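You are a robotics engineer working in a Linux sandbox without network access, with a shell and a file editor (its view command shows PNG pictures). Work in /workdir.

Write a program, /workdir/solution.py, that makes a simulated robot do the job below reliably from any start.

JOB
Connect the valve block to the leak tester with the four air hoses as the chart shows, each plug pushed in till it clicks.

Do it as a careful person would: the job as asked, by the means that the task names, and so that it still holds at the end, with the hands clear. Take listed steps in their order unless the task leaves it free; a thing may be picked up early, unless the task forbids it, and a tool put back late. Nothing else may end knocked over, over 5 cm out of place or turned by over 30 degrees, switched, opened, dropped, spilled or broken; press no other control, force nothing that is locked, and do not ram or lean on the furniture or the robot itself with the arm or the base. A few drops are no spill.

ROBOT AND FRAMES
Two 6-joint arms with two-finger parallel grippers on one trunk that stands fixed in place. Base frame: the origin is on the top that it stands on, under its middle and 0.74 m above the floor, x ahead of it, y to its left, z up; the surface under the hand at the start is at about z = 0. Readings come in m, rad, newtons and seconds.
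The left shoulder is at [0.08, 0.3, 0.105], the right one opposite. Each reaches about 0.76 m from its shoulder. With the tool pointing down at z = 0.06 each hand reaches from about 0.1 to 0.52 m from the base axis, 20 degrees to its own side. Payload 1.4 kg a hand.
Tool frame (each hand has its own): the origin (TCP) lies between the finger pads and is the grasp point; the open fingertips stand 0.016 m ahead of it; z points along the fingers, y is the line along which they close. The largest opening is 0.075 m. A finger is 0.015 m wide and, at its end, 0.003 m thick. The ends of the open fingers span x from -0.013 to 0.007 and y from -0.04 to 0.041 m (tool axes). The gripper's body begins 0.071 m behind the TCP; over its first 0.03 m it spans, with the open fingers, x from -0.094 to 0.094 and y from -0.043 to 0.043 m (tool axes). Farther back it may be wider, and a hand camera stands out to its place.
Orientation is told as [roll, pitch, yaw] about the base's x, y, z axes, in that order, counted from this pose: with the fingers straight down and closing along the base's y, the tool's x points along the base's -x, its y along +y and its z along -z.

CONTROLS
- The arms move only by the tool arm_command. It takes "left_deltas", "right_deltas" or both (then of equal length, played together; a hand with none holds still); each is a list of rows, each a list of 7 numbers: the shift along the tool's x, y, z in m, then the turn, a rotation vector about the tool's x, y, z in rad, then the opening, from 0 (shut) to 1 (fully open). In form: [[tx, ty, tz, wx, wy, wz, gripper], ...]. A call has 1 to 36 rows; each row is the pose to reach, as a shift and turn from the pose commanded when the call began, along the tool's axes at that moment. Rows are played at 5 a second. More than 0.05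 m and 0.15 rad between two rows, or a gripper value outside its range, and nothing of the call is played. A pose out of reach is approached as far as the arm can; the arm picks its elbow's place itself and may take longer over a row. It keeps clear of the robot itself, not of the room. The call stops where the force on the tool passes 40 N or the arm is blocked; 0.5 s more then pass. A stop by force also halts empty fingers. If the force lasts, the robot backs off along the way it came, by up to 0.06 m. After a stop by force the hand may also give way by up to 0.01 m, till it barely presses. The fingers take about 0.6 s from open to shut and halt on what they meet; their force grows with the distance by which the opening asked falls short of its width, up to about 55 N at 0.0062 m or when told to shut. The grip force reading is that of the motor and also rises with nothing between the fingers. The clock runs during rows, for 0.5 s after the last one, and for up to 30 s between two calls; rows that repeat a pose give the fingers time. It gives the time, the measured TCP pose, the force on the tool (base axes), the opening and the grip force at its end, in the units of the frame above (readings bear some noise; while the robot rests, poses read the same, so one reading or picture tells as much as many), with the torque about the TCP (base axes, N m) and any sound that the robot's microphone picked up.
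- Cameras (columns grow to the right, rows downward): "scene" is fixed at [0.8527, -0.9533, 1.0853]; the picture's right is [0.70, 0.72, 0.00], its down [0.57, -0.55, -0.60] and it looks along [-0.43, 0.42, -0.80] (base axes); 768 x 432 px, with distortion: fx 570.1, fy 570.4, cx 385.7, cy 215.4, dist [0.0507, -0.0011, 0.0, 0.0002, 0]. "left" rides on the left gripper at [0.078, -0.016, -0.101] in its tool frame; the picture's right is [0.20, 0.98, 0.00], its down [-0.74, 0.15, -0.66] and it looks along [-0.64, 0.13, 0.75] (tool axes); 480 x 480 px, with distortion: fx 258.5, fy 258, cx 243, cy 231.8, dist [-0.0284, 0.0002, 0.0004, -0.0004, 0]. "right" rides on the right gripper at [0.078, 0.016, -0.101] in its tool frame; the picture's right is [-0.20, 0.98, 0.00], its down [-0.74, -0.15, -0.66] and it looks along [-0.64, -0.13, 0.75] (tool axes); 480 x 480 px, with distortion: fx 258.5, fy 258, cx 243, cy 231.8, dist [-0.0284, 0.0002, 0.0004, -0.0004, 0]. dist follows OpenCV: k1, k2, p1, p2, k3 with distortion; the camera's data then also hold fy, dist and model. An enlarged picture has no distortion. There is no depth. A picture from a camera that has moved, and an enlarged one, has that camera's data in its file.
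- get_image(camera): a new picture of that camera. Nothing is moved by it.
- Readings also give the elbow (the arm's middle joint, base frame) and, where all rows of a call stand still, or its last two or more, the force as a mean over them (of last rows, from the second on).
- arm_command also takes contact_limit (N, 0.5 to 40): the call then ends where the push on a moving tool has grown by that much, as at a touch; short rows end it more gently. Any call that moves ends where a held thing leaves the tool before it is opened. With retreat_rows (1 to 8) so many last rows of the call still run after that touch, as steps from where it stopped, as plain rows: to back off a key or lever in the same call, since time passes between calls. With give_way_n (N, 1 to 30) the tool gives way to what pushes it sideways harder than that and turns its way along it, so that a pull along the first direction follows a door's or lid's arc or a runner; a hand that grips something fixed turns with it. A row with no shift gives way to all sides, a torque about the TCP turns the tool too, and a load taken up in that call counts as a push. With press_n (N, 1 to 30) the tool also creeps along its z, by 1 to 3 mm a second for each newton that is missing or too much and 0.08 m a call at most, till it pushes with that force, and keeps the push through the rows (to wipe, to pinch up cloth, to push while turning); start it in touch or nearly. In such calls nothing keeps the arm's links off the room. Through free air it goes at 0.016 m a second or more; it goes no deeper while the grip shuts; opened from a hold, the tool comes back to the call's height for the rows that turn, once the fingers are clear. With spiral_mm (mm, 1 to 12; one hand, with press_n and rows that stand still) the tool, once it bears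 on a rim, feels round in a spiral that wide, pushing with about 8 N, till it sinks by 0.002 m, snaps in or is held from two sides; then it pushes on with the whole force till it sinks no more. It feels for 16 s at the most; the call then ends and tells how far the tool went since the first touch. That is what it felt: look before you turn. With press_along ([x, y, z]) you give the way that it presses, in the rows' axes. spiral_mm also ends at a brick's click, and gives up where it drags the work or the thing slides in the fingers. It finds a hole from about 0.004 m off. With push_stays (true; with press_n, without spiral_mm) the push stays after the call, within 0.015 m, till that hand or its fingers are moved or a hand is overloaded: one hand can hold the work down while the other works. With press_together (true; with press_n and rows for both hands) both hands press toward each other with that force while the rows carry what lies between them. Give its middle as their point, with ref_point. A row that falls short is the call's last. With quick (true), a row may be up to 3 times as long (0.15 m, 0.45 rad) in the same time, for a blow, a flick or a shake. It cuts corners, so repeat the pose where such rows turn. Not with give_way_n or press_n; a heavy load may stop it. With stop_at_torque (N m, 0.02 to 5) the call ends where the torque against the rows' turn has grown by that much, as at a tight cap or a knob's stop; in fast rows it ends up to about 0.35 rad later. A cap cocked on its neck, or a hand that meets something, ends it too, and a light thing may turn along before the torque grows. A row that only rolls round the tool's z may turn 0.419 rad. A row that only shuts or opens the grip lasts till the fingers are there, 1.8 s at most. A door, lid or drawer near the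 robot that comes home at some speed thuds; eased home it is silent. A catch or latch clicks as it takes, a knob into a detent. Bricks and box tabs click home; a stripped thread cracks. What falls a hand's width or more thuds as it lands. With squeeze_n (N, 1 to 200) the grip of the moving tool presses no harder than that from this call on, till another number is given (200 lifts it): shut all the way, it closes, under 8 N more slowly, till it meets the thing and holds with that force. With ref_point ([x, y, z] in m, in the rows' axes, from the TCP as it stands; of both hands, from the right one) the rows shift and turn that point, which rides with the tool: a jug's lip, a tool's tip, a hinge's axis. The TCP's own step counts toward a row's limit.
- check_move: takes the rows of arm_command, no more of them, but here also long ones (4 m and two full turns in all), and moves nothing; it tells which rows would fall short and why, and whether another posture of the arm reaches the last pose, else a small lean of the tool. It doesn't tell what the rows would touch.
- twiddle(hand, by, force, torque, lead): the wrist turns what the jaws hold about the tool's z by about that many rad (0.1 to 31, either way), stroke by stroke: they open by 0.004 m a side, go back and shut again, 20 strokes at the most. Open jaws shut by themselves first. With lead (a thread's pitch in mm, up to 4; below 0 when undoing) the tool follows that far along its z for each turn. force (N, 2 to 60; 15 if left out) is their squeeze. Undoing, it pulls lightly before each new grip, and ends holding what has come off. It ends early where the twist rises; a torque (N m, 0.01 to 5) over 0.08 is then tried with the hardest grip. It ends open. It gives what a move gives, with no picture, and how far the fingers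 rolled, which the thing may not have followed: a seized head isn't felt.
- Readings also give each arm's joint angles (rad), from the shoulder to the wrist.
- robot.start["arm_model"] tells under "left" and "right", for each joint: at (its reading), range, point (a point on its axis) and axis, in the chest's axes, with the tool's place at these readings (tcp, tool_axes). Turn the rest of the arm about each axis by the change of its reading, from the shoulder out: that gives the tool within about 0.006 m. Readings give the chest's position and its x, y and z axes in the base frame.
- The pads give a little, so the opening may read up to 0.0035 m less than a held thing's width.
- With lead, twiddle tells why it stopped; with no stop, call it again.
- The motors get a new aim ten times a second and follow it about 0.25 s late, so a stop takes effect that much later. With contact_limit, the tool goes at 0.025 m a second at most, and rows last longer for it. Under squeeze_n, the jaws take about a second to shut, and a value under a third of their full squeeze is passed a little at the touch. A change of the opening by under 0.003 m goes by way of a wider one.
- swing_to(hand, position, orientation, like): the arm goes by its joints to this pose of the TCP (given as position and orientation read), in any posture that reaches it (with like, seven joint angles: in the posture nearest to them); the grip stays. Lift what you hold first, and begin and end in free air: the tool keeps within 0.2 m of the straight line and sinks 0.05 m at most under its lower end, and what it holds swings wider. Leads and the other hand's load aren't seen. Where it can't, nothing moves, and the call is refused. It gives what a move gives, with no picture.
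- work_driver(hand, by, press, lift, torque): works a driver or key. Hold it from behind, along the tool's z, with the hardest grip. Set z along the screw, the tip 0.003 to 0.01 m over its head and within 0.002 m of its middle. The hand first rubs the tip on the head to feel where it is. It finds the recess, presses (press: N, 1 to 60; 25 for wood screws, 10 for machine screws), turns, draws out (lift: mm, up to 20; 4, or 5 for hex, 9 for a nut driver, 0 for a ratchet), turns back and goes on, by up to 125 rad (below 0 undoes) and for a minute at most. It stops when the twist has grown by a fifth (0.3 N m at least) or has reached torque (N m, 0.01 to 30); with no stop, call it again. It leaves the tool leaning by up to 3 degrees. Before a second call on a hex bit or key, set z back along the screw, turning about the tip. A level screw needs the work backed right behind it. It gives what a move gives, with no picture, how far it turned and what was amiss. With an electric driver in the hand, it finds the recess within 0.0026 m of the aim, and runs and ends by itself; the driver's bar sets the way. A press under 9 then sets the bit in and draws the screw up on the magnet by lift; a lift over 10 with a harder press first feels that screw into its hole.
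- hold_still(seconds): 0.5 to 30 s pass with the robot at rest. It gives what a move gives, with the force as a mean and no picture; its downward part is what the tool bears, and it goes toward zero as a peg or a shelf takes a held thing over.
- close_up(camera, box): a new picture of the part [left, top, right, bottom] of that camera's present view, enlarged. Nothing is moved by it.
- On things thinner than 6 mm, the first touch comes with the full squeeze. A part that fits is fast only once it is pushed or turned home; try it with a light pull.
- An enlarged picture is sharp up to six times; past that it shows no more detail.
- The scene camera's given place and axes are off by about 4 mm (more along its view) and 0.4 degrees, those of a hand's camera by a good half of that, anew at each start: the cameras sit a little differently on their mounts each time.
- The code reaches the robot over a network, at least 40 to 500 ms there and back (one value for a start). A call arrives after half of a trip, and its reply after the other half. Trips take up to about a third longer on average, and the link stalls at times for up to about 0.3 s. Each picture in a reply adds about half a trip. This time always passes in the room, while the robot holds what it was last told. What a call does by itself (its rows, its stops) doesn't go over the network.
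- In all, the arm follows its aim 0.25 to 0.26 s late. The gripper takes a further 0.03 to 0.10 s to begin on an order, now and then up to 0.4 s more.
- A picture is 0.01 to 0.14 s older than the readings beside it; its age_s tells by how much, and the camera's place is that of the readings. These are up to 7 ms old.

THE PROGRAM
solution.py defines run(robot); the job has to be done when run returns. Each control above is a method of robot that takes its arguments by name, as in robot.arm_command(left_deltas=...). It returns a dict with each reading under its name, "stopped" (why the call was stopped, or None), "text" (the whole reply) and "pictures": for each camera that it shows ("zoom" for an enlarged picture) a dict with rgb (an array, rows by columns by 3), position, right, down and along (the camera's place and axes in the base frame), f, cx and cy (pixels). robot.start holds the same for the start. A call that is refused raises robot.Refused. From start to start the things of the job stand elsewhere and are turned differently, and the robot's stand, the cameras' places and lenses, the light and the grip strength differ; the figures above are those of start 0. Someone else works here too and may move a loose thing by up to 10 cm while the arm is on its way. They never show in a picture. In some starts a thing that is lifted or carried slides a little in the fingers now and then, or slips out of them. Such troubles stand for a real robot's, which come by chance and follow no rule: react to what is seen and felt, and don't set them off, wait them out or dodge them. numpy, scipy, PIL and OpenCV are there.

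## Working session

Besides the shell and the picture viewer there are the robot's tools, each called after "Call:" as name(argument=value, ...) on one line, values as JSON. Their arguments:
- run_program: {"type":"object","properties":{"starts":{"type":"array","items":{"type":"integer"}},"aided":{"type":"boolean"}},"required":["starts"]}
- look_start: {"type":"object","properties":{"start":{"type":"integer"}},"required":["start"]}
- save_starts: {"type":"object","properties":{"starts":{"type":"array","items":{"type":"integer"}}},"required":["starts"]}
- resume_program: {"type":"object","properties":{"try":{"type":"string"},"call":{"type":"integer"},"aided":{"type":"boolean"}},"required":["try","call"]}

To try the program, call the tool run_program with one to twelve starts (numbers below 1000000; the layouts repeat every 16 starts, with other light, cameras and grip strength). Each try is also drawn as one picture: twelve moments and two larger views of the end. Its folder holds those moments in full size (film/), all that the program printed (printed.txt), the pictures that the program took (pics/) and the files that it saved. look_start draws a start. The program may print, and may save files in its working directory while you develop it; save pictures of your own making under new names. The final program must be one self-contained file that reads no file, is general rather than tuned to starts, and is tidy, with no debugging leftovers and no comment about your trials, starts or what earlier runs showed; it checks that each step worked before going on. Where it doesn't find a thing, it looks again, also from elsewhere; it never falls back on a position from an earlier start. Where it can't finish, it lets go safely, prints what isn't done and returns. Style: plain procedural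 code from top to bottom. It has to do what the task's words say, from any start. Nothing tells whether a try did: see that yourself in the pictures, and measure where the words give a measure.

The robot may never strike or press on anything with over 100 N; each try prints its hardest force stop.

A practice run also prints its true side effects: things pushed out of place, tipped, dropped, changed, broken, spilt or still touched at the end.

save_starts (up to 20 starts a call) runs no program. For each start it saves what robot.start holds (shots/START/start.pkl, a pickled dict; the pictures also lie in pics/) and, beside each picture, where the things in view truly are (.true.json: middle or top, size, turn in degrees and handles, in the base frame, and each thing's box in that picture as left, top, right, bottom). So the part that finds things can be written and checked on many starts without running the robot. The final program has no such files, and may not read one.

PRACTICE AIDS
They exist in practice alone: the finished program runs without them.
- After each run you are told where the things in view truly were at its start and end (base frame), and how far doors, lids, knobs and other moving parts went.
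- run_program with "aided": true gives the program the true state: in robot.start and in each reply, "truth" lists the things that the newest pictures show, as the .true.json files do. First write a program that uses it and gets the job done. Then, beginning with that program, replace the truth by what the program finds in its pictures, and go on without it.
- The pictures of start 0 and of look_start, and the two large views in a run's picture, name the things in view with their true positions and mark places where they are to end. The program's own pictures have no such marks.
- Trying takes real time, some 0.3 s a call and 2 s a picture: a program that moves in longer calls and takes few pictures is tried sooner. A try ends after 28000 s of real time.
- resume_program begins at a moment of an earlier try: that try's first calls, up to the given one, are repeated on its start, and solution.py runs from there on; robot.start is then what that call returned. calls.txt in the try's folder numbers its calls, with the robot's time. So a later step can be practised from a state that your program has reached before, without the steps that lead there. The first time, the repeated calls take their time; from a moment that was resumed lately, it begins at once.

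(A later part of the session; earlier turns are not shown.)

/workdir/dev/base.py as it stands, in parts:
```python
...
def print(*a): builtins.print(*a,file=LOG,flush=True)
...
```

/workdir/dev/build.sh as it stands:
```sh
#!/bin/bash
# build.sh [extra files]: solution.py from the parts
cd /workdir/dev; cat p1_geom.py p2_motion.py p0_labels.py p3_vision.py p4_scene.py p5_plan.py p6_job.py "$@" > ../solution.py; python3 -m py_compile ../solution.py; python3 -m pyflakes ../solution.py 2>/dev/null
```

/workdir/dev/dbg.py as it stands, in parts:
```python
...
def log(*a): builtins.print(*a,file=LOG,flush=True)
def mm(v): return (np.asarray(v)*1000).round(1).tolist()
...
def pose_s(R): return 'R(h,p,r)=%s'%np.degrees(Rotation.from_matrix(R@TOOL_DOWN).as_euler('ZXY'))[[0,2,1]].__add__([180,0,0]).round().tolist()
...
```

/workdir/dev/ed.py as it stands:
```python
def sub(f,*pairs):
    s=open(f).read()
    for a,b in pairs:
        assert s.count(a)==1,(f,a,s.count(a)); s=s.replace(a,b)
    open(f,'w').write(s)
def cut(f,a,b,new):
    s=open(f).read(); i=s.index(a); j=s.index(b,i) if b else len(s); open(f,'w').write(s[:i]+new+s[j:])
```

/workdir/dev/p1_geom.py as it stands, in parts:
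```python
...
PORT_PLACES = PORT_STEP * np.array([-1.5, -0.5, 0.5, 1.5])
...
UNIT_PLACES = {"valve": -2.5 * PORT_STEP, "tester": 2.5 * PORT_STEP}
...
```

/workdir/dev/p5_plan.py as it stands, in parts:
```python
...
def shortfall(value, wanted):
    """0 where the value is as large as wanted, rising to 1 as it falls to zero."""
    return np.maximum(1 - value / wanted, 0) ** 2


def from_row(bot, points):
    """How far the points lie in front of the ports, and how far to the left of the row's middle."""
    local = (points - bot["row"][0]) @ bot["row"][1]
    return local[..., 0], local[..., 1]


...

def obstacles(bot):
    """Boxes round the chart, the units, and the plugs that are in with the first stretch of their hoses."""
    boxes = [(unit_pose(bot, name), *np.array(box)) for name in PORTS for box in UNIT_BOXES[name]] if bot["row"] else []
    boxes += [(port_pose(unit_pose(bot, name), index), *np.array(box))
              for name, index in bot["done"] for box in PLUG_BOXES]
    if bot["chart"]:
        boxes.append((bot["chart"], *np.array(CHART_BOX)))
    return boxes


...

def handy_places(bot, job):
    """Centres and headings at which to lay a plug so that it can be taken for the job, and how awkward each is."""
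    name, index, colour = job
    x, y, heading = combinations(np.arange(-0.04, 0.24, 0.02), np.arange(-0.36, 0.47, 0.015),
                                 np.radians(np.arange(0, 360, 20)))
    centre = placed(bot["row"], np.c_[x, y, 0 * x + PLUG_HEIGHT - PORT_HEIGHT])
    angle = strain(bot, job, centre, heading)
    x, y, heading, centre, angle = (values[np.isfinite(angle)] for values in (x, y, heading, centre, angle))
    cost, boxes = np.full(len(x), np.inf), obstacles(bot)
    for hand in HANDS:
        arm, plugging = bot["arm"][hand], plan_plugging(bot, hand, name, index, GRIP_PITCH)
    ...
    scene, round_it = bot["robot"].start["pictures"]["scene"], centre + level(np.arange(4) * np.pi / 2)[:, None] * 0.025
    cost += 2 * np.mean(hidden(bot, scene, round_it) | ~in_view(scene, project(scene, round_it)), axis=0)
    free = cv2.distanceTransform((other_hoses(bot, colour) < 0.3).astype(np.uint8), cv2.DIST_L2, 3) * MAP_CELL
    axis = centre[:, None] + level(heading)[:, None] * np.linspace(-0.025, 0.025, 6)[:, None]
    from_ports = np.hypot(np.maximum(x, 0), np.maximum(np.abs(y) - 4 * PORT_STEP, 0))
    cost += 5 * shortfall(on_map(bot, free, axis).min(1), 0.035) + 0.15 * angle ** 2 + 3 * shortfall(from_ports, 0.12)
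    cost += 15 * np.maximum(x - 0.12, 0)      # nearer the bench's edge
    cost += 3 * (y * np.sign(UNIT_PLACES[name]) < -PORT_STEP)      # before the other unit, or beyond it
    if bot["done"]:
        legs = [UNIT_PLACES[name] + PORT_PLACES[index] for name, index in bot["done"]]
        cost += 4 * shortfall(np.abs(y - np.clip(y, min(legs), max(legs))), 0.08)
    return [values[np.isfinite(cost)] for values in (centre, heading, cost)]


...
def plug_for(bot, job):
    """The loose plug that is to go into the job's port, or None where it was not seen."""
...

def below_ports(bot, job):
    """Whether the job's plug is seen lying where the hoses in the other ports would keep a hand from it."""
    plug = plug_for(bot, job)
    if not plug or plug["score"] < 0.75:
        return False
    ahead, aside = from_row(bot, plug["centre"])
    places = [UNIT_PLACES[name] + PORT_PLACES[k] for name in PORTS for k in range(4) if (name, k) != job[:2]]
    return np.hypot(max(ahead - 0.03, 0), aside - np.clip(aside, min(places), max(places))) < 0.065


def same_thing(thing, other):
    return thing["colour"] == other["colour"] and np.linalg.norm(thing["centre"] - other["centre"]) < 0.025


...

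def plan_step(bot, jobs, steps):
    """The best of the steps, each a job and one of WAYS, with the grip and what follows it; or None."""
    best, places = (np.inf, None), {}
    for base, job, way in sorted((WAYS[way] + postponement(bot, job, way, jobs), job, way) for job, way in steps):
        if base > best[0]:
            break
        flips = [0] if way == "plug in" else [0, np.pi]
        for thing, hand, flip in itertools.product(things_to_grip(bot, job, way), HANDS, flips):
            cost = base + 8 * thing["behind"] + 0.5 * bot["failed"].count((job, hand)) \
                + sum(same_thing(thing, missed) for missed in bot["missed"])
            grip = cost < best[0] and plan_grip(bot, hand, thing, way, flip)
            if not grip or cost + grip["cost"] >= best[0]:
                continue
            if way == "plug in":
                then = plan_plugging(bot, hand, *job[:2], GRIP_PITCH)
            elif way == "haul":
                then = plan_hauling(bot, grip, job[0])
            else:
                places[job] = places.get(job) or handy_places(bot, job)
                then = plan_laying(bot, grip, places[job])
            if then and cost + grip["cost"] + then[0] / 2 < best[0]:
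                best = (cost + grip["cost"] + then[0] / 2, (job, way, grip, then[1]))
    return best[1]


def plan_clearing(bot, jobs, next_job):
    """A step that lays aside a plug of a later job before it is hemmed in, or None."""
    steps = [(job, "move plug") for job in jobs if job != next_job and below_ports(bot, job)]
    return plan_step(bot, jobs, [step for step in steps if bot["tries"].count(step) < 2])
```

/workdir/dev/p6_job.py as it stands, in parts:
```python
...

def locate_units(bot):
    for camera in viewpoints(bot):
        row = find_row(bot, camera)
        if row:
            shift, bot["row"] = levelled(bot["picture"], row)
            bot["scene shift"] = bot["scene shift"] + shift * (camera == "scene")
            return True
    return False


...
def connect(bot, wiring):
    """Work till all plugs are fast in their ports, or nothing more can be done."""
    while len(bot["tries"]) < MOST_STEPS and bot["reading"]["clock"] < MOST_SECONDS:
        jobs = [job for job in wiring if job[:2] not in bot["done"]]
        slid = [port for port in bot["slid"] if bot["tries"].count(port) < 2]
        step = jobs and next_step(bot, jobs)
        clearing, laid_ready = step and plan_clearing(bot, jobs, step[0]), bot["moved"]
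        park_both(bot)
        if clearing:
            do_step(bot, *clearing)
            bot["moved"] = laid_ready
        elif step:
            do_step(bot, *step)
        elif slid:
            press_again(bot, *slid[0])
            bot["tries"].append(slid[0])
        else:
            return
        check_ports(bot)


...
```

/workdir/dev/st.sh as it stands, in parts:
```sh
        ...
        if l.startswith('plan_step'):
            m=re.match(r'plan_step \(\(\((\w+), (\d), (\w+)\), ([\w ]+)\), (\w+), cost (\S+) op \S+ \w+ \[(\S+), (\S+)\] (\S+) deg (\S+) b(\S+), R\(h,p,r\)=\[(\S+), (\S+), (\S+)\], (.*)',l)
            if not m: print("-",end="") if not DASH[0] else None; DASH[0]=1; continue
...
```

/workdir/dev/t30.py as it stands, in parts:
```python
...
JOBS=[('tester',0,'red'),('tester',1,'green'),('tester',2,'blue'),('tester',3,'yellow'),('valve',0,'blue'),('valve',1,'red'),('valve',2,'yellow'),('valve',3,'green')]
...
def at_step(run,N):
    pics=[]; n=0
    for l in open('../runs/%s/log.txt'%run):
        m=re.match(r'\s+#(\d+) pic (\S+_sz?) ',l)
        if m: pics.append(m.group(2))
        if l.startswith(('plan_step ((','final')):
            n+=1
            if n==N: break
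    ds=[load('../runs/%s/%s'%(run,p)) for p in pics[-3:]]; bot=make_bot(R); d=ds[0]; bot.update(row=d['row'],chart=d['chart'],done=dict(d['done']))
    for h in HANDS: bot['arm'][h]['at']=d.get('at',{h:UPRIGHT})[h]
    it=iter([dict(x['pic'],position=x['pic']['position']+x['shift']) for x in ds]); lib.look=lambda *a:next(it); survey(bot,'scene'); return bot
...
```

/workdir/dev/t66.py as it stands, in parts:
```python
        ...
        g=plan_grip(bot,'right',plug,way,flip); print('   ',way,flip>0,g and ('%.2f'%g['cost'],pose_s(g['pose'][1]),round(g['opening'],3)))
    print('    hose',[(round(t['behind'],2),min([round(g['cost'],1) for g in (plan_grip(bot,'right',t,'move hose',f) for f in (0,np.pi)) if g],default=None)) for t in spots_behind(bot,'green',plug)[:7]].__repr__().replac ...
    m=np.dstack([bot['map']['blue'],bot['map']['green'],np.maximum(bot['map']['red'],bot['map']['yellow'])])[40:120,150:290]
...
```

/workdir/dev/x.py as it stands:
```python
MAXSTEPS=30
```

```bash
cd /workdir/dev; cat > fix23.py <<'P'
from ed import *
cut('p5_plan.py','def below_ports(','def same_thing(','')
sub('p5_plan.py',
('''def obstacles(bot):''','''def beside(aside, ports):
    """How far places along the row lie outside the stretch that the ports span."""
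    places = [UNIT_PLACES[name] + PORT_PLACES[index] for name, index in ports]
    return np.abs(aside - np.clip(aside, min(places), max(places))) if places else np.inf


def obstacles(bot):'''),
('''    if bot["done"]:
        legs = [UNIT_PLACES[name] + PORT_PLACES[index] for name, index in bot["done"]]
        cost += 4 * shortfall(np.abs(y - np.clip(y, min(legs), max(legs))), 0.08)
''','''    cost += 4 * shortfall(beside(y, [*bot["done"], *shunned]), 0.08)
'''),
('''def handy_places(bot, job):
    """Centres and headings at which to lay a plug so that it can be taken for the job, and how awkward each is."""
''','''def handy_places(bot, job, shunned=()):
    """Centres and headings at which to lay a plug so that it can be taken for the job, and how awkward each is.

    It is to lie clear of the hoses that are in, and of those that will be in the shunned ports.
    """
'''),
('def plan_step(bot, jobs, steps):','def plan_step(bot, jobs, steps, shunned=()):'),
('places.get(job) or handy_places(bot, job)','places.get(job) or handy_places(bot, job, shunned)'))
cut('p5_plan.py','def plan_clearing(',None,'''def plan_clearing(bot, jobs, colour):
    """A step that lays aside a plug which the hose of that colour would hem in once it is connected, or None."""
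    ports, steps = [job[:2] for job in jobs if job[2] == colour], []
    for job in jobs:
        plug = plug_for(bot, job)
        if plug and plug["score"] > 0.75 and job[2] != colour and bot["tries"].count((job, "move plug")) < 2:
            ahead, aside = from_row(bot, plug["centre"])
            if np.hypot(max(ahead - 0.04, 0), beside(aside, ports)) < 0.064:
                steps.append((job, "move plug"))
    return plan_step(bot, jobs, steps, ports)


''')
sub('p6_job.py',('plan_clearing(bot, jobs, step[0])','plan_clearing(bot, jobs, step[0][2])'))
P
python3 fix23.py; cat > t65.py <<'P'
from t30 import *
for run in sorted(os.listdir('../runs')):
    if not re.match(r'0(3[5-7]|4[02])_',run): continue
    n=0; cam=None; seen=set()
    for l in open('../runs/%s/log.txt'%run):
        l=l.replace("'","")
        if l.startswith('survey'): cam=l.split()[1]; sv=l
        if l.startswith('locate_units'): row=np.array(eval(re.search(r'\[.*?\]',l).group()))/1000
        m=re.match(r'plan_step \(\(\((\w+), (\d), (\w+)\), ([\w ]+)\)',l)
        if not m: continue
        n+=1; job=(m.group(1),int(m.group(2)),m.group(3))
        if cam!='scene': continue
        for c,x,y,sc in re.findall(r'(\w)\((-?\d+),(-?\d+),-?\d+,(\S+)\)',sv):
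            if c!=job[2][0] and c not in seen and np.hypot(max(int(x)/1000-row[0]-0.04,0),beside(int(y)/1000-row[1],[j[:2] for j in JOBS if j[2]==job[2]]))<0.066:
                bot=at_step(run,n); r=plan_clearing(bot,[j for j in JOBS if j[:2] not in bot['done']],job[2])
                if r: seen.add(c); print(int(run.split('start')[1])%16,run,n,job[0][0],job[2][0],c,x,y,r[0][2],r[2]['hand'],'%.2f'%r[2]['cost'],pose_s(r[2]['pose'][1]),mm(r[3][-1][0]),pose_s(r[3][-1][1]))
P
python3 t65.py | sed 's/np.float64//g; s/\.0,/,/g; s/\.0\]/]/g; s/'"'"'//g' | sort -n | cut -c1-230; echo "MAXSTEPS=19" > x.py; ./build.sh dbg.py x.py
```

```text
0 036_start144 8 v b y 353 -102 yellow left 2.02 [78, -35, -15] [380, 30.4, 20.5] [80, -35, 0]
0 037_start160 7 v b y 350 -100 yellow left 1.80 [236, 15, 0] [398, 19.5, 20.5] [240, 15, 0]
0 040_start176 7 v b y 353 -99 yellow left 1.91 [78, -35, -15] [378.8, 33, 20.5] [80, -35, 0]
3 035_start131 4 v r b 344 -486 blue right 2.32 [92, -20, -25] [356.5, -578.1, 21.1] [40, -20, 0]
3 037_start163 4 v r b 349 -483 blue right 2.42 [92, -20, -25] [339.9, -589.5, 21.1] [40, -20, 0]
3 040_start179 4 v r b 332 -497 blue right 2.33 [90, -20, -25] [345.3, -588.3, 21.1] [40, -20, 0]
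3 042_start195 6 v r b 355 -495 blue right 2.52 [92, -20, -25] [427.1, -526.9, 21.1] [60, -20, 0]
3 042_start211 6 v r b 350 -482 blue right 2.83 [90, -20, -25] [423.2, -522, 21.1] [60, -20, 0]
3 042_start227 5 v r b 331 -498 blue right 2.32 [92, -15, -25] [343.5, -591.1, 21] [40, -15, 0]
4 037_start164 7 v b y 336 -152 yellow right 1.95 [92, 5, -15] [295.4, 19.9, 22.4] [140, 5, 18]
4 040_start180 7 v b y 354 -131 yellow left 1.83 [88, -35, -15] [330.4, 46.9, 20.5] [100, -35, 0]
6 037_start166 4 v b y 378 -98 yellow left 0.58 [92, -25, -5] [378.8, 35.4, 21] [80, -25, 0]
6 040_start182 4 v b y 378 -102 yellow left 0.58 [90, -25, -5] [378.8, 30.4, 21] [80, -25, 0]
10 035_start138 1 t r g 342 -454 green right 1.35 [236, 25, 10] [416.6, -520.9, 20.2] [240, 25, 0]
10 036_start154 1 t r g 345 -469 green right 1.42 [234, 20, 10] [421.9, -537.2, 20.4] [240, 20, 0]
10 037_start170 1 t r g 335 -465 green right 1.35 [234, 20, 10] [410.7, -532.3, 20.4] [240, 20, 0]
10 042_start186 1 t r g 353 -471 green right 1.47 [234, 20, 10] [429.2, -541.6, 20.4] [240, 20, 0]
11 035_start123 7 v b y 367 -142 yellow left 1.17 [88, -30, -5] [372.2, 26, 20.9] [80, -30, 0]
11 036_start139 7 v b y 364 -139 yellow left 0.98 [88, -30, -5] [370.3, 30.6, 20.9] [80, -30, 0]
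11 037_start171 7 v b y 386 -137 yellow left 1.17 [86, -35, -5] [374.2, 49.8, 20.5] [80, -35, 0]
12 035_start124 7 t y b 356 -48 blue right 0.28 [272, -5, -5] [352.7, 39.9, 22.6] [280, -5, -18]
12 035_start140 7 t y b 350 -69 blue right 0.37 [274, 5, -10] [326.3, 26.1, 22.4] [300, 5, -18]
12 035_start156 6 t y b 337 -55 blue right 0.71 [278, 5, -15] [330.4, 9.7, 22.4] [300, 5, -18]
12 036_start172 7 t y b 362 -71 blue right 0.17 [272, 0, -5] [283.4, 40, 20] [320, 0, 0]
12 042_start188 7 t y b 357 -66 blue right 0.29 [272, 0, -10] [354, 28.7, 22.2] [280, 0, -18]
```

```bash
cd /workdir/dev; ls; wc -l p*.py x.py dbg.py; cat x.py; cat build.sh; ls ../runs | tail -5
```

```text
T_tester.npy
T_valve.npy
base.py
build.sh
cal.pkl
cal0.py
cal1.py
cal2.py
cands.pkl
dbg.py
e1.py
e2.py
e3.py
e4.py
e5.py
e6.py
e7.py
e8.py
ed.py
film.py
fix1.py
fix10.py
fix11.py
fix12.py
fix13.py
fix14.py
fix15.py
fix16.py
fix17.py
fix18.py
fix19.py
fix2.py
fix20.py
fix21.py
fix22.py
fix23.py
fix3.py
fix4.py
fix5.py
fix6.py
fix7.py
fix8.py
fix9.py
ins.py
kin.py
lab.py
lab_emb.py
layouts.pkl
lib.py
log.txt
mklabels.py
mkres.py
mont.py
old
old_p1.py
old_p2.py
p0_labels.py
p1_geom.py
p2_motion.py
p3_vision.py
p4_scene.py
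p5_plan.py
p6_job.py
plug.py
polys.pkl
res.py
rows.pkl
sl.sh
st.sh
step.sh
t1.py
t10.py
t11.py
t12.py
t13.py
t14.py
t15.py
t16.py
t17.py
t18.py
t19.py
t2.py
t20.py
t21.py
t22.py
t23.py
t24.py
t25.py
t26.py
t27.py
t28.py
t29.py
t3.py
t30.py
t31.py
t32.py
t33.py
t34.py
t35.py
t36.py
t37.py
t38.py
t39.py
t4.py
t40.py
t41.py
t42.py
t43.py
t44.py
t45.py
t46.py
t47.py
t48.py
t49.py
t5.py
t50.py
t51.py
t52.py
t53.py
t54.py
t55.py
t56.py
t57.py
t58.py
t6.py
t60.py
t61.pkl
t61.py
t62.py
t63.py
t64.py
t65.py
t66.py
t7.py
t8.py
t9.py
top.py
tr.py
unitobs.pkl
views.pkl
x.py
x1.py
x2.py
x3.py
x4.py
x5.py
    93 p0_labels.py
   204 p1_geom.py
   179 p2_motion.py
   344 p3_vision.py
   116 p4_scene.py
   418 p5_plan.py
   581 p6_job.py
    63 plug.py
     1 x.py
    88 dbg.py
  2087 total
MAXSTEPS=19
#!/bin/bash
# build.sh [extra files]: solution.py from the parts
cd /workdir/dev; cat p1_geom.py p2_motion.py p0_labels.py p3_vision.py p4_scene.py p5_plan.py p6_job.py "$@" > ../solution.py; python3 -m py_compile ../solution.py; python3 -m pyflakes ../solution.py 2>/dev/null
042_start195
042_start196
042_start197
042_start211
042_start227
```

```bash
cd /workdir/dev; cat p1_geom.py p2_motion.py
```

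```text
"""Connect the valve block to the leak tester with four air hoses, as the chart shows.

A hand plugs in with its camera over the label strip of the unit. A plug that cannot be taken in the grip
needed for that is first laid down somewhere handier, by whichever hand reaches it.
"""
import itertools

import cv2
import numpy as np
from scipy.sparse import csgraph
from scipy.spatial import KDTree
from scipy.spatial.transform import Rotation

# ---------------------------------------------------------------- geometry

AHEAD, SIDE, UP = np.eye(3)
TOOL_DOWN = np.diag([-1.0, 1.0, -1.0])

PORT_STEP = 0.046       # between the ports of a unit; from one unit to the other it is twice that
PORT_HEIGHT = 0.045
PORT_PLACES = PORT_STEP * np.array([-1.5, -0.5, 0.5, 1.5])
PORTS = {"valve": ["FILL", "VENT", "CLAMP", "LIFT"], "tester": ["1", "2", "3", "4"]}
UNIT_PLACES = {"valve": -2.5 * PORT_STEP, "tester": 2.5 * PORT_STEP}

# What each unit fills, as low and high corners in its frame: from the middle of its ports, x out of its face.
UNIT_BOXES = {
    "valve": [((-0.11, -0.1, -0.05), (0.0, 0.1, 0.037)),
              ((-0.105, -0.085, 0.0), (-0.028, 0.085, 0.06)),
              ((-0.105, -0.085, 0.0), (-0.073, 0.085, 0.086))],
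    "tester": [((-0.11, -0.1, -0.05), (0.0, 0.1, 0.037)),
               ((-0.11, -0.018, 0.0), (-0.09, 0.018, 0.204)),
               ((-0.11, -0.022, 0.153), (-0.036, 0.022, 0.204))],
}


def unit(v):
    return np.asarray(v, float) / max(np.linalg.norm(v), 1e-12)


def wrap(angle):
    return (angle + np.pi) % (2 * np.pi) - np.pi


def level(heading):
    """Level unit vectors with these headings."""
    return np.stack([np.cos(heading), np.sin(heading), np.zeros_like(heading, float)], -1)


def heading_of(v):
    return np.arctan2(v[..., 1], v[..., 0])


def turn(vector):
    """Rotation matrix of a rotation vector."""
    return cv2.Rodrigues(np.asarray(vector, float))[0]


def turn_of(matrix):
    """Rotation vector of a rotation matrix."""
    return Rotation.from_matrix(matrix).as_rotvec()


def turns(axis, angles):
    """Rotation matrices about one axis."""
    cross, angles = np.cross(np.eye(3), axis), np.asarray(angles, float)[..., None, None]
    return np.eye(3) + np.sin(angles) * cross + (1 - np.cos(angles)) * cross @ cross


def applied(matrices, vectors):
    return (matrices @ np.asarray(vectors, float)[..., None])[..., 0]


def placed(pose, points):
    """Points given in a pose's frame. A pose is a pair: origin and axes."""
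    return pose[0] + np.asarray(points, float) @ pose[1].T


def chained(frame, pose):
    return placed(frame, pose[0]), frame[1] @ pose[1]


def relative(pose, frame):
    """The pose as seen from the frame."""
    return frame[1].T @ (pose[0] - frame[0]), frame[1].T @ pose[1]


def combinations(*values):
    """One array for each list of values, which together run through all their combinations."""
    return [grid.ravel() for grid in np.meshgrid(*values, indexing="ij")]


def camera_axes(pic):
    return np.array([pic["right"], pic["down"], pic["along"]]).T


def camera_pose(pic):
    return np.array(pic["position"]), Rotation.from_matrix(camera_axes(pic)).as_matrix()


def tool_axes(heading, pitch=0.0, roll=0.0):
    """Tool over a level line: camera side toward heading, fingers pitched that way, then rolled about the line."""
    return turns(UP, np.asarray(heading) - np.pi) @ turns(AHEAD, roll) @ turns(SIDE, pitch) @ TOOL_DOWN


# ---------------------------------------------------------------- arm model

JOINTS = [0, 1, 3, 4, 5, 6]
UPRIGHT = np.array([0, 0, 0, 0, np.pi / 2, 0])      # joint angles with the arm and the tool straight up
LIMIT_MARGIN = 0.015
ROOM_BEHIND = 0.125                                 # between the robot's axis and the back of the bench
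STRAIGHTEST_ELBOW = 0.58
ELBOW_RESERVE = np.array([0, 0, 0.06, 0, 0, 0])     # left out of plans, for corrections


def arm_model(start, hand):
    given = start["arm_model"][hand]
    chest = np.array(start["chest position"])
    low, high = np.array(given["range"])[JOINTS].T
    arm = {"at": np.array(given["at"])[JOINTS], "low": low + LIMIT_MARGIN, "high": high - LIMIT_MARGIN,
           "points": np.array(given["point"])[JOINTS] + chest,
           "axes": np.array([unit(given["axis"][j]) for j in JOINTS]),
           "tcp": np.array(given["tcp"]) + chest, "camera": [0.078, 0.016 if hand == "right" else -0.016, -0.101],
           "tool": Rotation.from_matrix(np.array(given["tool_axes"]).T).as_matrix()}
    arm["low"][2] = STRAIGHTEST_ELBOW
    arm["tcp"], arm["tool"], arm["points"], arm["axes"] = forward(arm, UPRIGHT)
    arm["at"] = UPRIGHT
    return arm


def forward(arm, q):
    """TCP, tool axes, and a point on and the axis of each joint, for one or many sets of joint angles."""
    q = np.asarray(q, float)
    R, shift = np.broadcast_to(np.eye(3), q.shape[:-1] + (3, 3)), np.zeros(3)
    points, axes = [], []
    for k, (point, axis) in enumerate(zip(arm["points"], arm["axes"])):
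        points.append(R @ point + shift)
        axes.append(R @ axis)
        R = R @ turns(axis, q[..., k] - arm["at"][k])
        shift = points[-1] - R @ point
    return R @ arm["tcp"] + shift, R @ arm["tool"], np.stack(points, -2), np.stack(axes, -2)


def inverse(arm, position, R):
    """Joint angles for one or many poses, limits aside. Out of reach, the elbow comes out straight."""
    base, shoulder, elbow, pitch_joint, yaw_joint, roll_joint = arm["points"]
    wrist_up = np.r_[roll_joint[:2], yaw_joint[2]]
    R = R @ arm["tool"].T
    wrist = position - R @ (arm["tcp"] - wrist_up) - base
    azimuth = heading_of(wrist)
    R = turns(UP, -azimuth) @ R
    pitch = np.arctan2(R[..., 0, 2], R[..., 2, 2]) % (2 * np.pi)
    yaw, roll = -np.arcsin(np.clip(R[..., 1, 2], -1, 1)), np.arctan2(R[..., 1, 0], R[..., 1, 1])
    upper, fore, hand, offset = [v[2] + 1j * v[0] for v in (elbow - shoulder, pitch_joint - elbow,
                                                           wrist_up - pitch_joint, shoulder - base)]
    reach = wrist[..., 2] + 1j * np.hypot(wrist[..., 0], wrist[..., 1]) - offset - hand * np.exp(1j * pitch)
    cosine = (np.abs(reach) ** 2 - abs(upper) ** 2 - abs(fore) ** 2) / (2 * abs(upper * fore))
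    bend = np.arccos(np.clip(cosine, -1, 1)) - np.angle(fore / upper)
    lean = np.angle(reach / (upper + fore * np.exp(1j * bend)))
    signs = np.sign(arm["axes"][range(6), [2, 1, 1, 1, 0, 2]])
    return arm["at"] + signs * np.stack([azimuth, lean, bend, pitch - lean - bend, yaw, roll], -1)


def slack(arm, q):
    """By how much the joint nearest to a limit stays inside it."""
    return np.minimum(q - arm["low"], arm["high"] - q).min(-1)


def fingertip_drop(R, opening):
    """How far the lowest corner of the fingers' ends lies below the TCP."""
    return np.maximum(-0.006 * R[..., 2, 0], 0.004 * R[..., 2, 0]) + (opening / 2 + 0.002) * np.abs(R[..., 2, 1]) \
        - 0.016 * R[..., 2, 2]


def arm_spheres(arm, q, opening):
    """Centres and radii of spheres that cover the arm."""
    tcp, tool, points, axes = forward(arm, q)
    half, hand = opening / 2, [arm["camera"] + [0.019], [0.04, 0, -0.118, 0.018], [-0.044, 0, -0.13, 0.035]]
    for side in (-1, 1):
        hand += [[0.001, side * half, 0.011, 0.005], [-0.001, side * (half + 0.002), -0.005, 0.007],
                 [-0.002, side * (half + 0.005), -0.02, 0.008], [-0.028, side * (half + 0.005), -0.024, 0.008]]
        hand += [[x, side * (half + 0.019), z, 0.011] for x, z in
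                 ((-0.004, -0.042), (-0.004, -0.062), (-0.045, -0.05), (-0.085, -0.065))]
        hand += [[x, side * 0.03, -0.088, 0.016] for x in (-0.008, -0.045, -0.08)]
    hand = np.array(hand)
    shoulder, elbow, pitch_joint, yaw_joint = (points[..., k:k + 1, :] for k in (1, 2, 3, 4))
    centres = [tcp[..., None, :] + hand[:, :3] @ np.swapaxes(tool, -1, -2),
               shoulder + (elbow - shoulder) * np.linspace(0.3, 1, 8)[:, None],
               elbow + (pitch_joint - elbow) * np.linspace(0.15, 1, 7)[:, None],
               yaw_joint + axes[..., 4:5, :] * np.array([[-0.04], [0.0], [0.04]])]
    return np.concatenate(centres, -2), np.r_[hand[:, 3], [0.06] * 8, [0.05] * 7, [0.04] * 3]


def clearance(arm, q, opening, boxes):
    """Least distance of the arm from the boxes (frame, low corner, high corner), the wall and the bench."""
    centres, radii = arm_spheres(arm, q, opening)
    least = np.min((centres[..., 2] - radii)[..., radii > 0.0075], axis=-1)      # the fingertips may touch the bench
    least = np.minimum(least, np.min(centres[..., 0] - radii, axis=-1) + ROOM_BEHIND)
    for frame, low, high in boxes:
        local = (centres - frame[0]) @ frame[1]
        outside = np.maximum(np.maximum(low - local, local - high), 0)
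        least = np.minimum(least, np.min(np.linalg.norm(outside, axis=-1) - radii, axis=-1))
    return least


# ---------------------------------------------------------------- motion

HANDS = ("left", "right")
FULL_OPENING = 0.075
JOINT_STIFFNESS = np.array([80.0, 80.0, 80.0, 10.0, 10.0, 10.0])
JOINT_PLAY = np.array([0.008, 0.024, 0.015, 0.018, 0.016, 0.020])   # how far friction lets each joint trail
PARKED = np.array([0, -0.42, 1.85, 1.47, np.pi / 2, 0])


def make_bot(robot):
    """The robot and what is known of it and of the bench.

    For each hand, "q" holds the joint angles as read and "aim" as commanded. "model" turns them into the poses
    of readings and commands, "arm" into true poses, such as "pose".
    """
    start = robot.start
    bot = {"robot": robot, "reading": start, "clicks": 0, "q": {}, "aim": {}, "pose": {},
           "row": None, "chart": None, "scene shift": np.zeros(3), "hand error": np.zeros(3),
           "done": {}, "seated": {}, "slid": [], "unlatched": {},
           "tries": [], "moved": None, "failed": [], "missed": [], "reversed": [],
           "model": {hand: arm_model(start, hand) for hand in HANDS},
           "arm": {hand: arm_model(start, hand) for hand in HANDS},
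           "mount": {hand: relative(read_pose(start, hand), camera_pose(start["pictures"][hand])) for hand in HANDS},
           "opening": {hand: FULL_OPENING for hand in HANDS}, "bumps": {hand: [] for hand in HANDS},
           "held": {hand: (usual_tip(GRIP_PITCH), GRIP_PITCH) for hand in HANDS},
           "lag": {hand: np.array([-JOINT_PLAY, JOINT_PLAY]) for hand in HANDS}}
    for hand in HANDS:
        note_pose(bot, hand, read_pose(start, hand))
    return bot


def read_pose(reading, hand):
    R = Rotation.from_euler("xyz", reading[hand + "_orientation"]).as_matrix() @ TOOL_DOWN
    return np.array(reading[hand + "_position"]), R


def note_pose(bot, hand, pose):
    bot["q"][hand] = inverse(bot["model"][hand], *pose)
    bot["pose"][hand] = forward(bot["arm"][hand], bot["q"][hand])[:2]


def call(bot, control, **arguments):
    reply = getattr(bot["robot"], control)(**arguments)
    if "right_position" in reply:
        bot["reading"] = reply
        for hand in HANDS:
            note_pose(bot, hand, read_pose(reply, hand))
    heard = [line for line in reply["text"].splitlines() if line.startswith("heard")]
    bot["clicks"] += any("snap" in line or "click" in line for line in heard)
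    return reply


def reset_aims(bot):
    """Make the commanded poses known again, which a stop changes for both hands: rows count from them."""
    for hand in HANDS:
        position, R = read_pose(bot["reading"], hand)
        bot["aim"][hand] = inverse(bot["model"][hand], position, R)
        try:
            call(bot, "swing_to", hand=hand, position=position.tolist(), like=bot["reading"][hand + "_joint angles"],
                 orientation=Rotation.from_matrix(R @ TOOL_DOWN).as_euler("xyz").tolist())
        except bot["robot"].Refused:
            pass


def play(bot, hand, steps, opening=None):
    """Command these joint angles, one set a row. Returns whether all of them were played."""
    if opening is not None:
        bot["opening"][hand] = opening
    model, grip = bot["model"][hand], float(np.clip(bot["opening"][hand] / FULL_OPENING, 0, 1))
    for first in range(0, len(steps), 36):
        part, start = steps[first:first + 36], forward(model, bot["aim"][hand])[:2]
        moves = [relative(forward(model, q)[:2], start) for q in part]
        reply = call(bot, "arm_command",
                     **{hand + "_deltas": [[*shift.tolist(), *turn_of(R).tolist(), grip] for shift, R in moves]})
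        if reply["stopped"] or hand + " hand out of reach" in reply["text"]:
            reset_aims(bot)
            return False
        bot["aim"][hand] = part[-1]
    return True


def play_route(bot, hand, route, opening=None):
    """Go through the joint angles, in rows short enough to be accepted."""
    model, steps = bot["model"][hand], [bot["aim"][hand]]
    for goal in np.clip(route, model["low"] - ELBOW_RESERVE, model["high"]):
        for count in range(2, 100):
            leg = np.linspace(steps[-1], goal, count)
            tcp, R = forward(model, leg)[:2]
            cosines = (np.sum(R[1:] * R[:-1], axis=(1, 2)) - 1) / 2
            if np.linalg.norm(np.diff(tcp, axis=0), axis=1).max() < 0.048 and cosines.min() > np.cos(0.145):
                break
        steps += list(leg[1:])
    return play(bot, hand, steps[1:], opening)


def straight_route(arm, start, goal, step):
    """Joint angles along the straight line from one pose to another."""
    spin = turn_of(goal[1] @ start[1].T)
    count = int(max(1, np.ceil(np.linalg.norm(goal[0] - start[0]) / step), np.ceil(np.linalg.norm(spin) / 0.13)))
    return [inverse(arm, start[0] + (goal[0] - start[0]) * s, turn(spin * s) @ start[1])
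            for s in np.arange(1, count + 1) / count]


def set_opening(bot, hand, opening):
    play(bot, hand, [bot["aim"][hand]], opening)
    return bot["reading"][hand + "_opening"]


def nudge(bot, hand, position, R, step=0.01, learn=True):
    """Short straight move to a pose. Each joint is led by as much as it was last seen to trail."""
    lag, route = bot["lag"][hand], straight_route(bot["arm"][hand], bot["pose"][hand], (position, R), step)
    change = route[-1] - bot["q"][hand]
    moving, way = np.abs(change) > 0.0015, (change > 0).astype(int)
    lead = np.where(moving, lag[way, range(6)], bot["aim"][hand] - bot["q"][hand])
    done = play_route(bot, hand, [q + lead for q in route + route[-1:]])
    if np.linalg.norm(bot["pose"][hand][0] - position) > 0.02 and np.linalg.norm(bot["reading"][hand + "_force"]) > 12:
        return False      # something holds the hand back
    if done and learn:
        usual = (2 * way - 1) * JOINT_PLAY
        trail = np.clip(bot["aim"][hand] - bot["q"][hand], usual - JOINT_PLAY, usual + JOINT_PLAY)
        lag[way[moving], np.flatnonzero(moving)] = trail[moving]
    return done


def rise(bot, hand, height=0.05):
    """Lift the hand straight up or, too far out for that, by the shoulder."""
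    arm, (position, R) = bot["arm"][hand], bot["pose"][hand]
    if slack(arm, inverse(arm, position + UP * height, R) + ELBOW_RESERVE / 2) > 0:
        return nudge(bot, hand, position + UP * height, R, 0.02, learn=False)
    return play_route(bot, hand, [resting(bot, hand) - [0, 2.2 * height + JOINT_PLAY[1], 0, 0, 0, 0]])


def resting(bot, hand):
    """Joint angles to command so that the arm stays where it is without pushing."""
    return bot["q"][hand] + bot["lag"][hand].mean(0)


def lean(arm, q, point, force):
    """Joint angles to command so that the soft arm, resting at q, pushes with that force at that point."""
    _, _, points, axes = forward(arm, q)
    return q + np.cross(axes, point - points) @ force / JOINT_STIFFNESS


def travel(bot, hand, goal, opening=None):
    """Go to these joint angles through free air, by the shortest of many routes that keeps off everything."""
    arm, random = bot["arm"][hand], np.random.default_rng(0)
    start, daring = bot["aim"][hand], np.linspace(0, 1, 240)[:, None, None]
    shares = (1 - daring) * [[1 / 3], [2 / 3]] + daring * np.sort(random.uniform(size=(240, 2, 6)), axis=1)
    detours = daring * random.uniform([-0.3, -0.6, -0.8, -0.3, 0, 0], [0.2, 0.2, 0.3, 0.3, 0, 0], (240, 2, 6))
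    vias = np.clip(start + (goal - start) * shares + detours, arm["low"], arm["high"])
    corners = np.concatenate([start + 0 * daring, vias, goal + 0 * daring], axis=1)
    q = np.array([np.interp(np.linspace(0, 3, 28), range(4), weights) for weights in np.eye(4)]).T @ corners
    tcp = forward(arm, q)[0]
    clear = clearance(arm, q, max(opening or 0, bot["opening"][hand], PLUG_WIDTH), obstacles(bot))
    clear = np.minimum(clear, tcp[..., 2] - 0.04)
    for bump in bot["bumps"][hand]:
        clear = np.minimum(clear, 0.1 * np.abs(q - bump)[..., :3].max(-1) - 0.01)
    wanted = np.minimum(0.035, np.minimum(*[clear[0, k] + 0.25 * np.linalg.norm(tcp - tcp[0, k], axis=-1)
                                            for k in (0, -1)]))
    length = np.linalg.norm(np.diff(tcp, axis=1), axis=-1).sum(1) + 0.1 * np.abs(np.diff(q, axis=1)).max(-1).sum(1)
    best = np.argmin(length + 30 * np.maximum(wanted - clear, 0).max(1))
    if clear[best].min() < min(0, *clear[0, [0, -1]]) - 0.003:
        return False
    arrived = play_route(bot, hand, corners[best, 1:], opening)
    if not arrived:
        bot["bumps"][hand].append(bot["q"][hand])
    return arrived


def park(bot, hand):
    if np.abs(bot["aim"][hand] - PARKED).max() > 0.05 and not travel(bot, hand, PARKED) and rise(bot, hand):
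        travel(bot, hand, PARKED)


def park_both(bot):
    for hand in HANDS:
        park(bot, hand)
```

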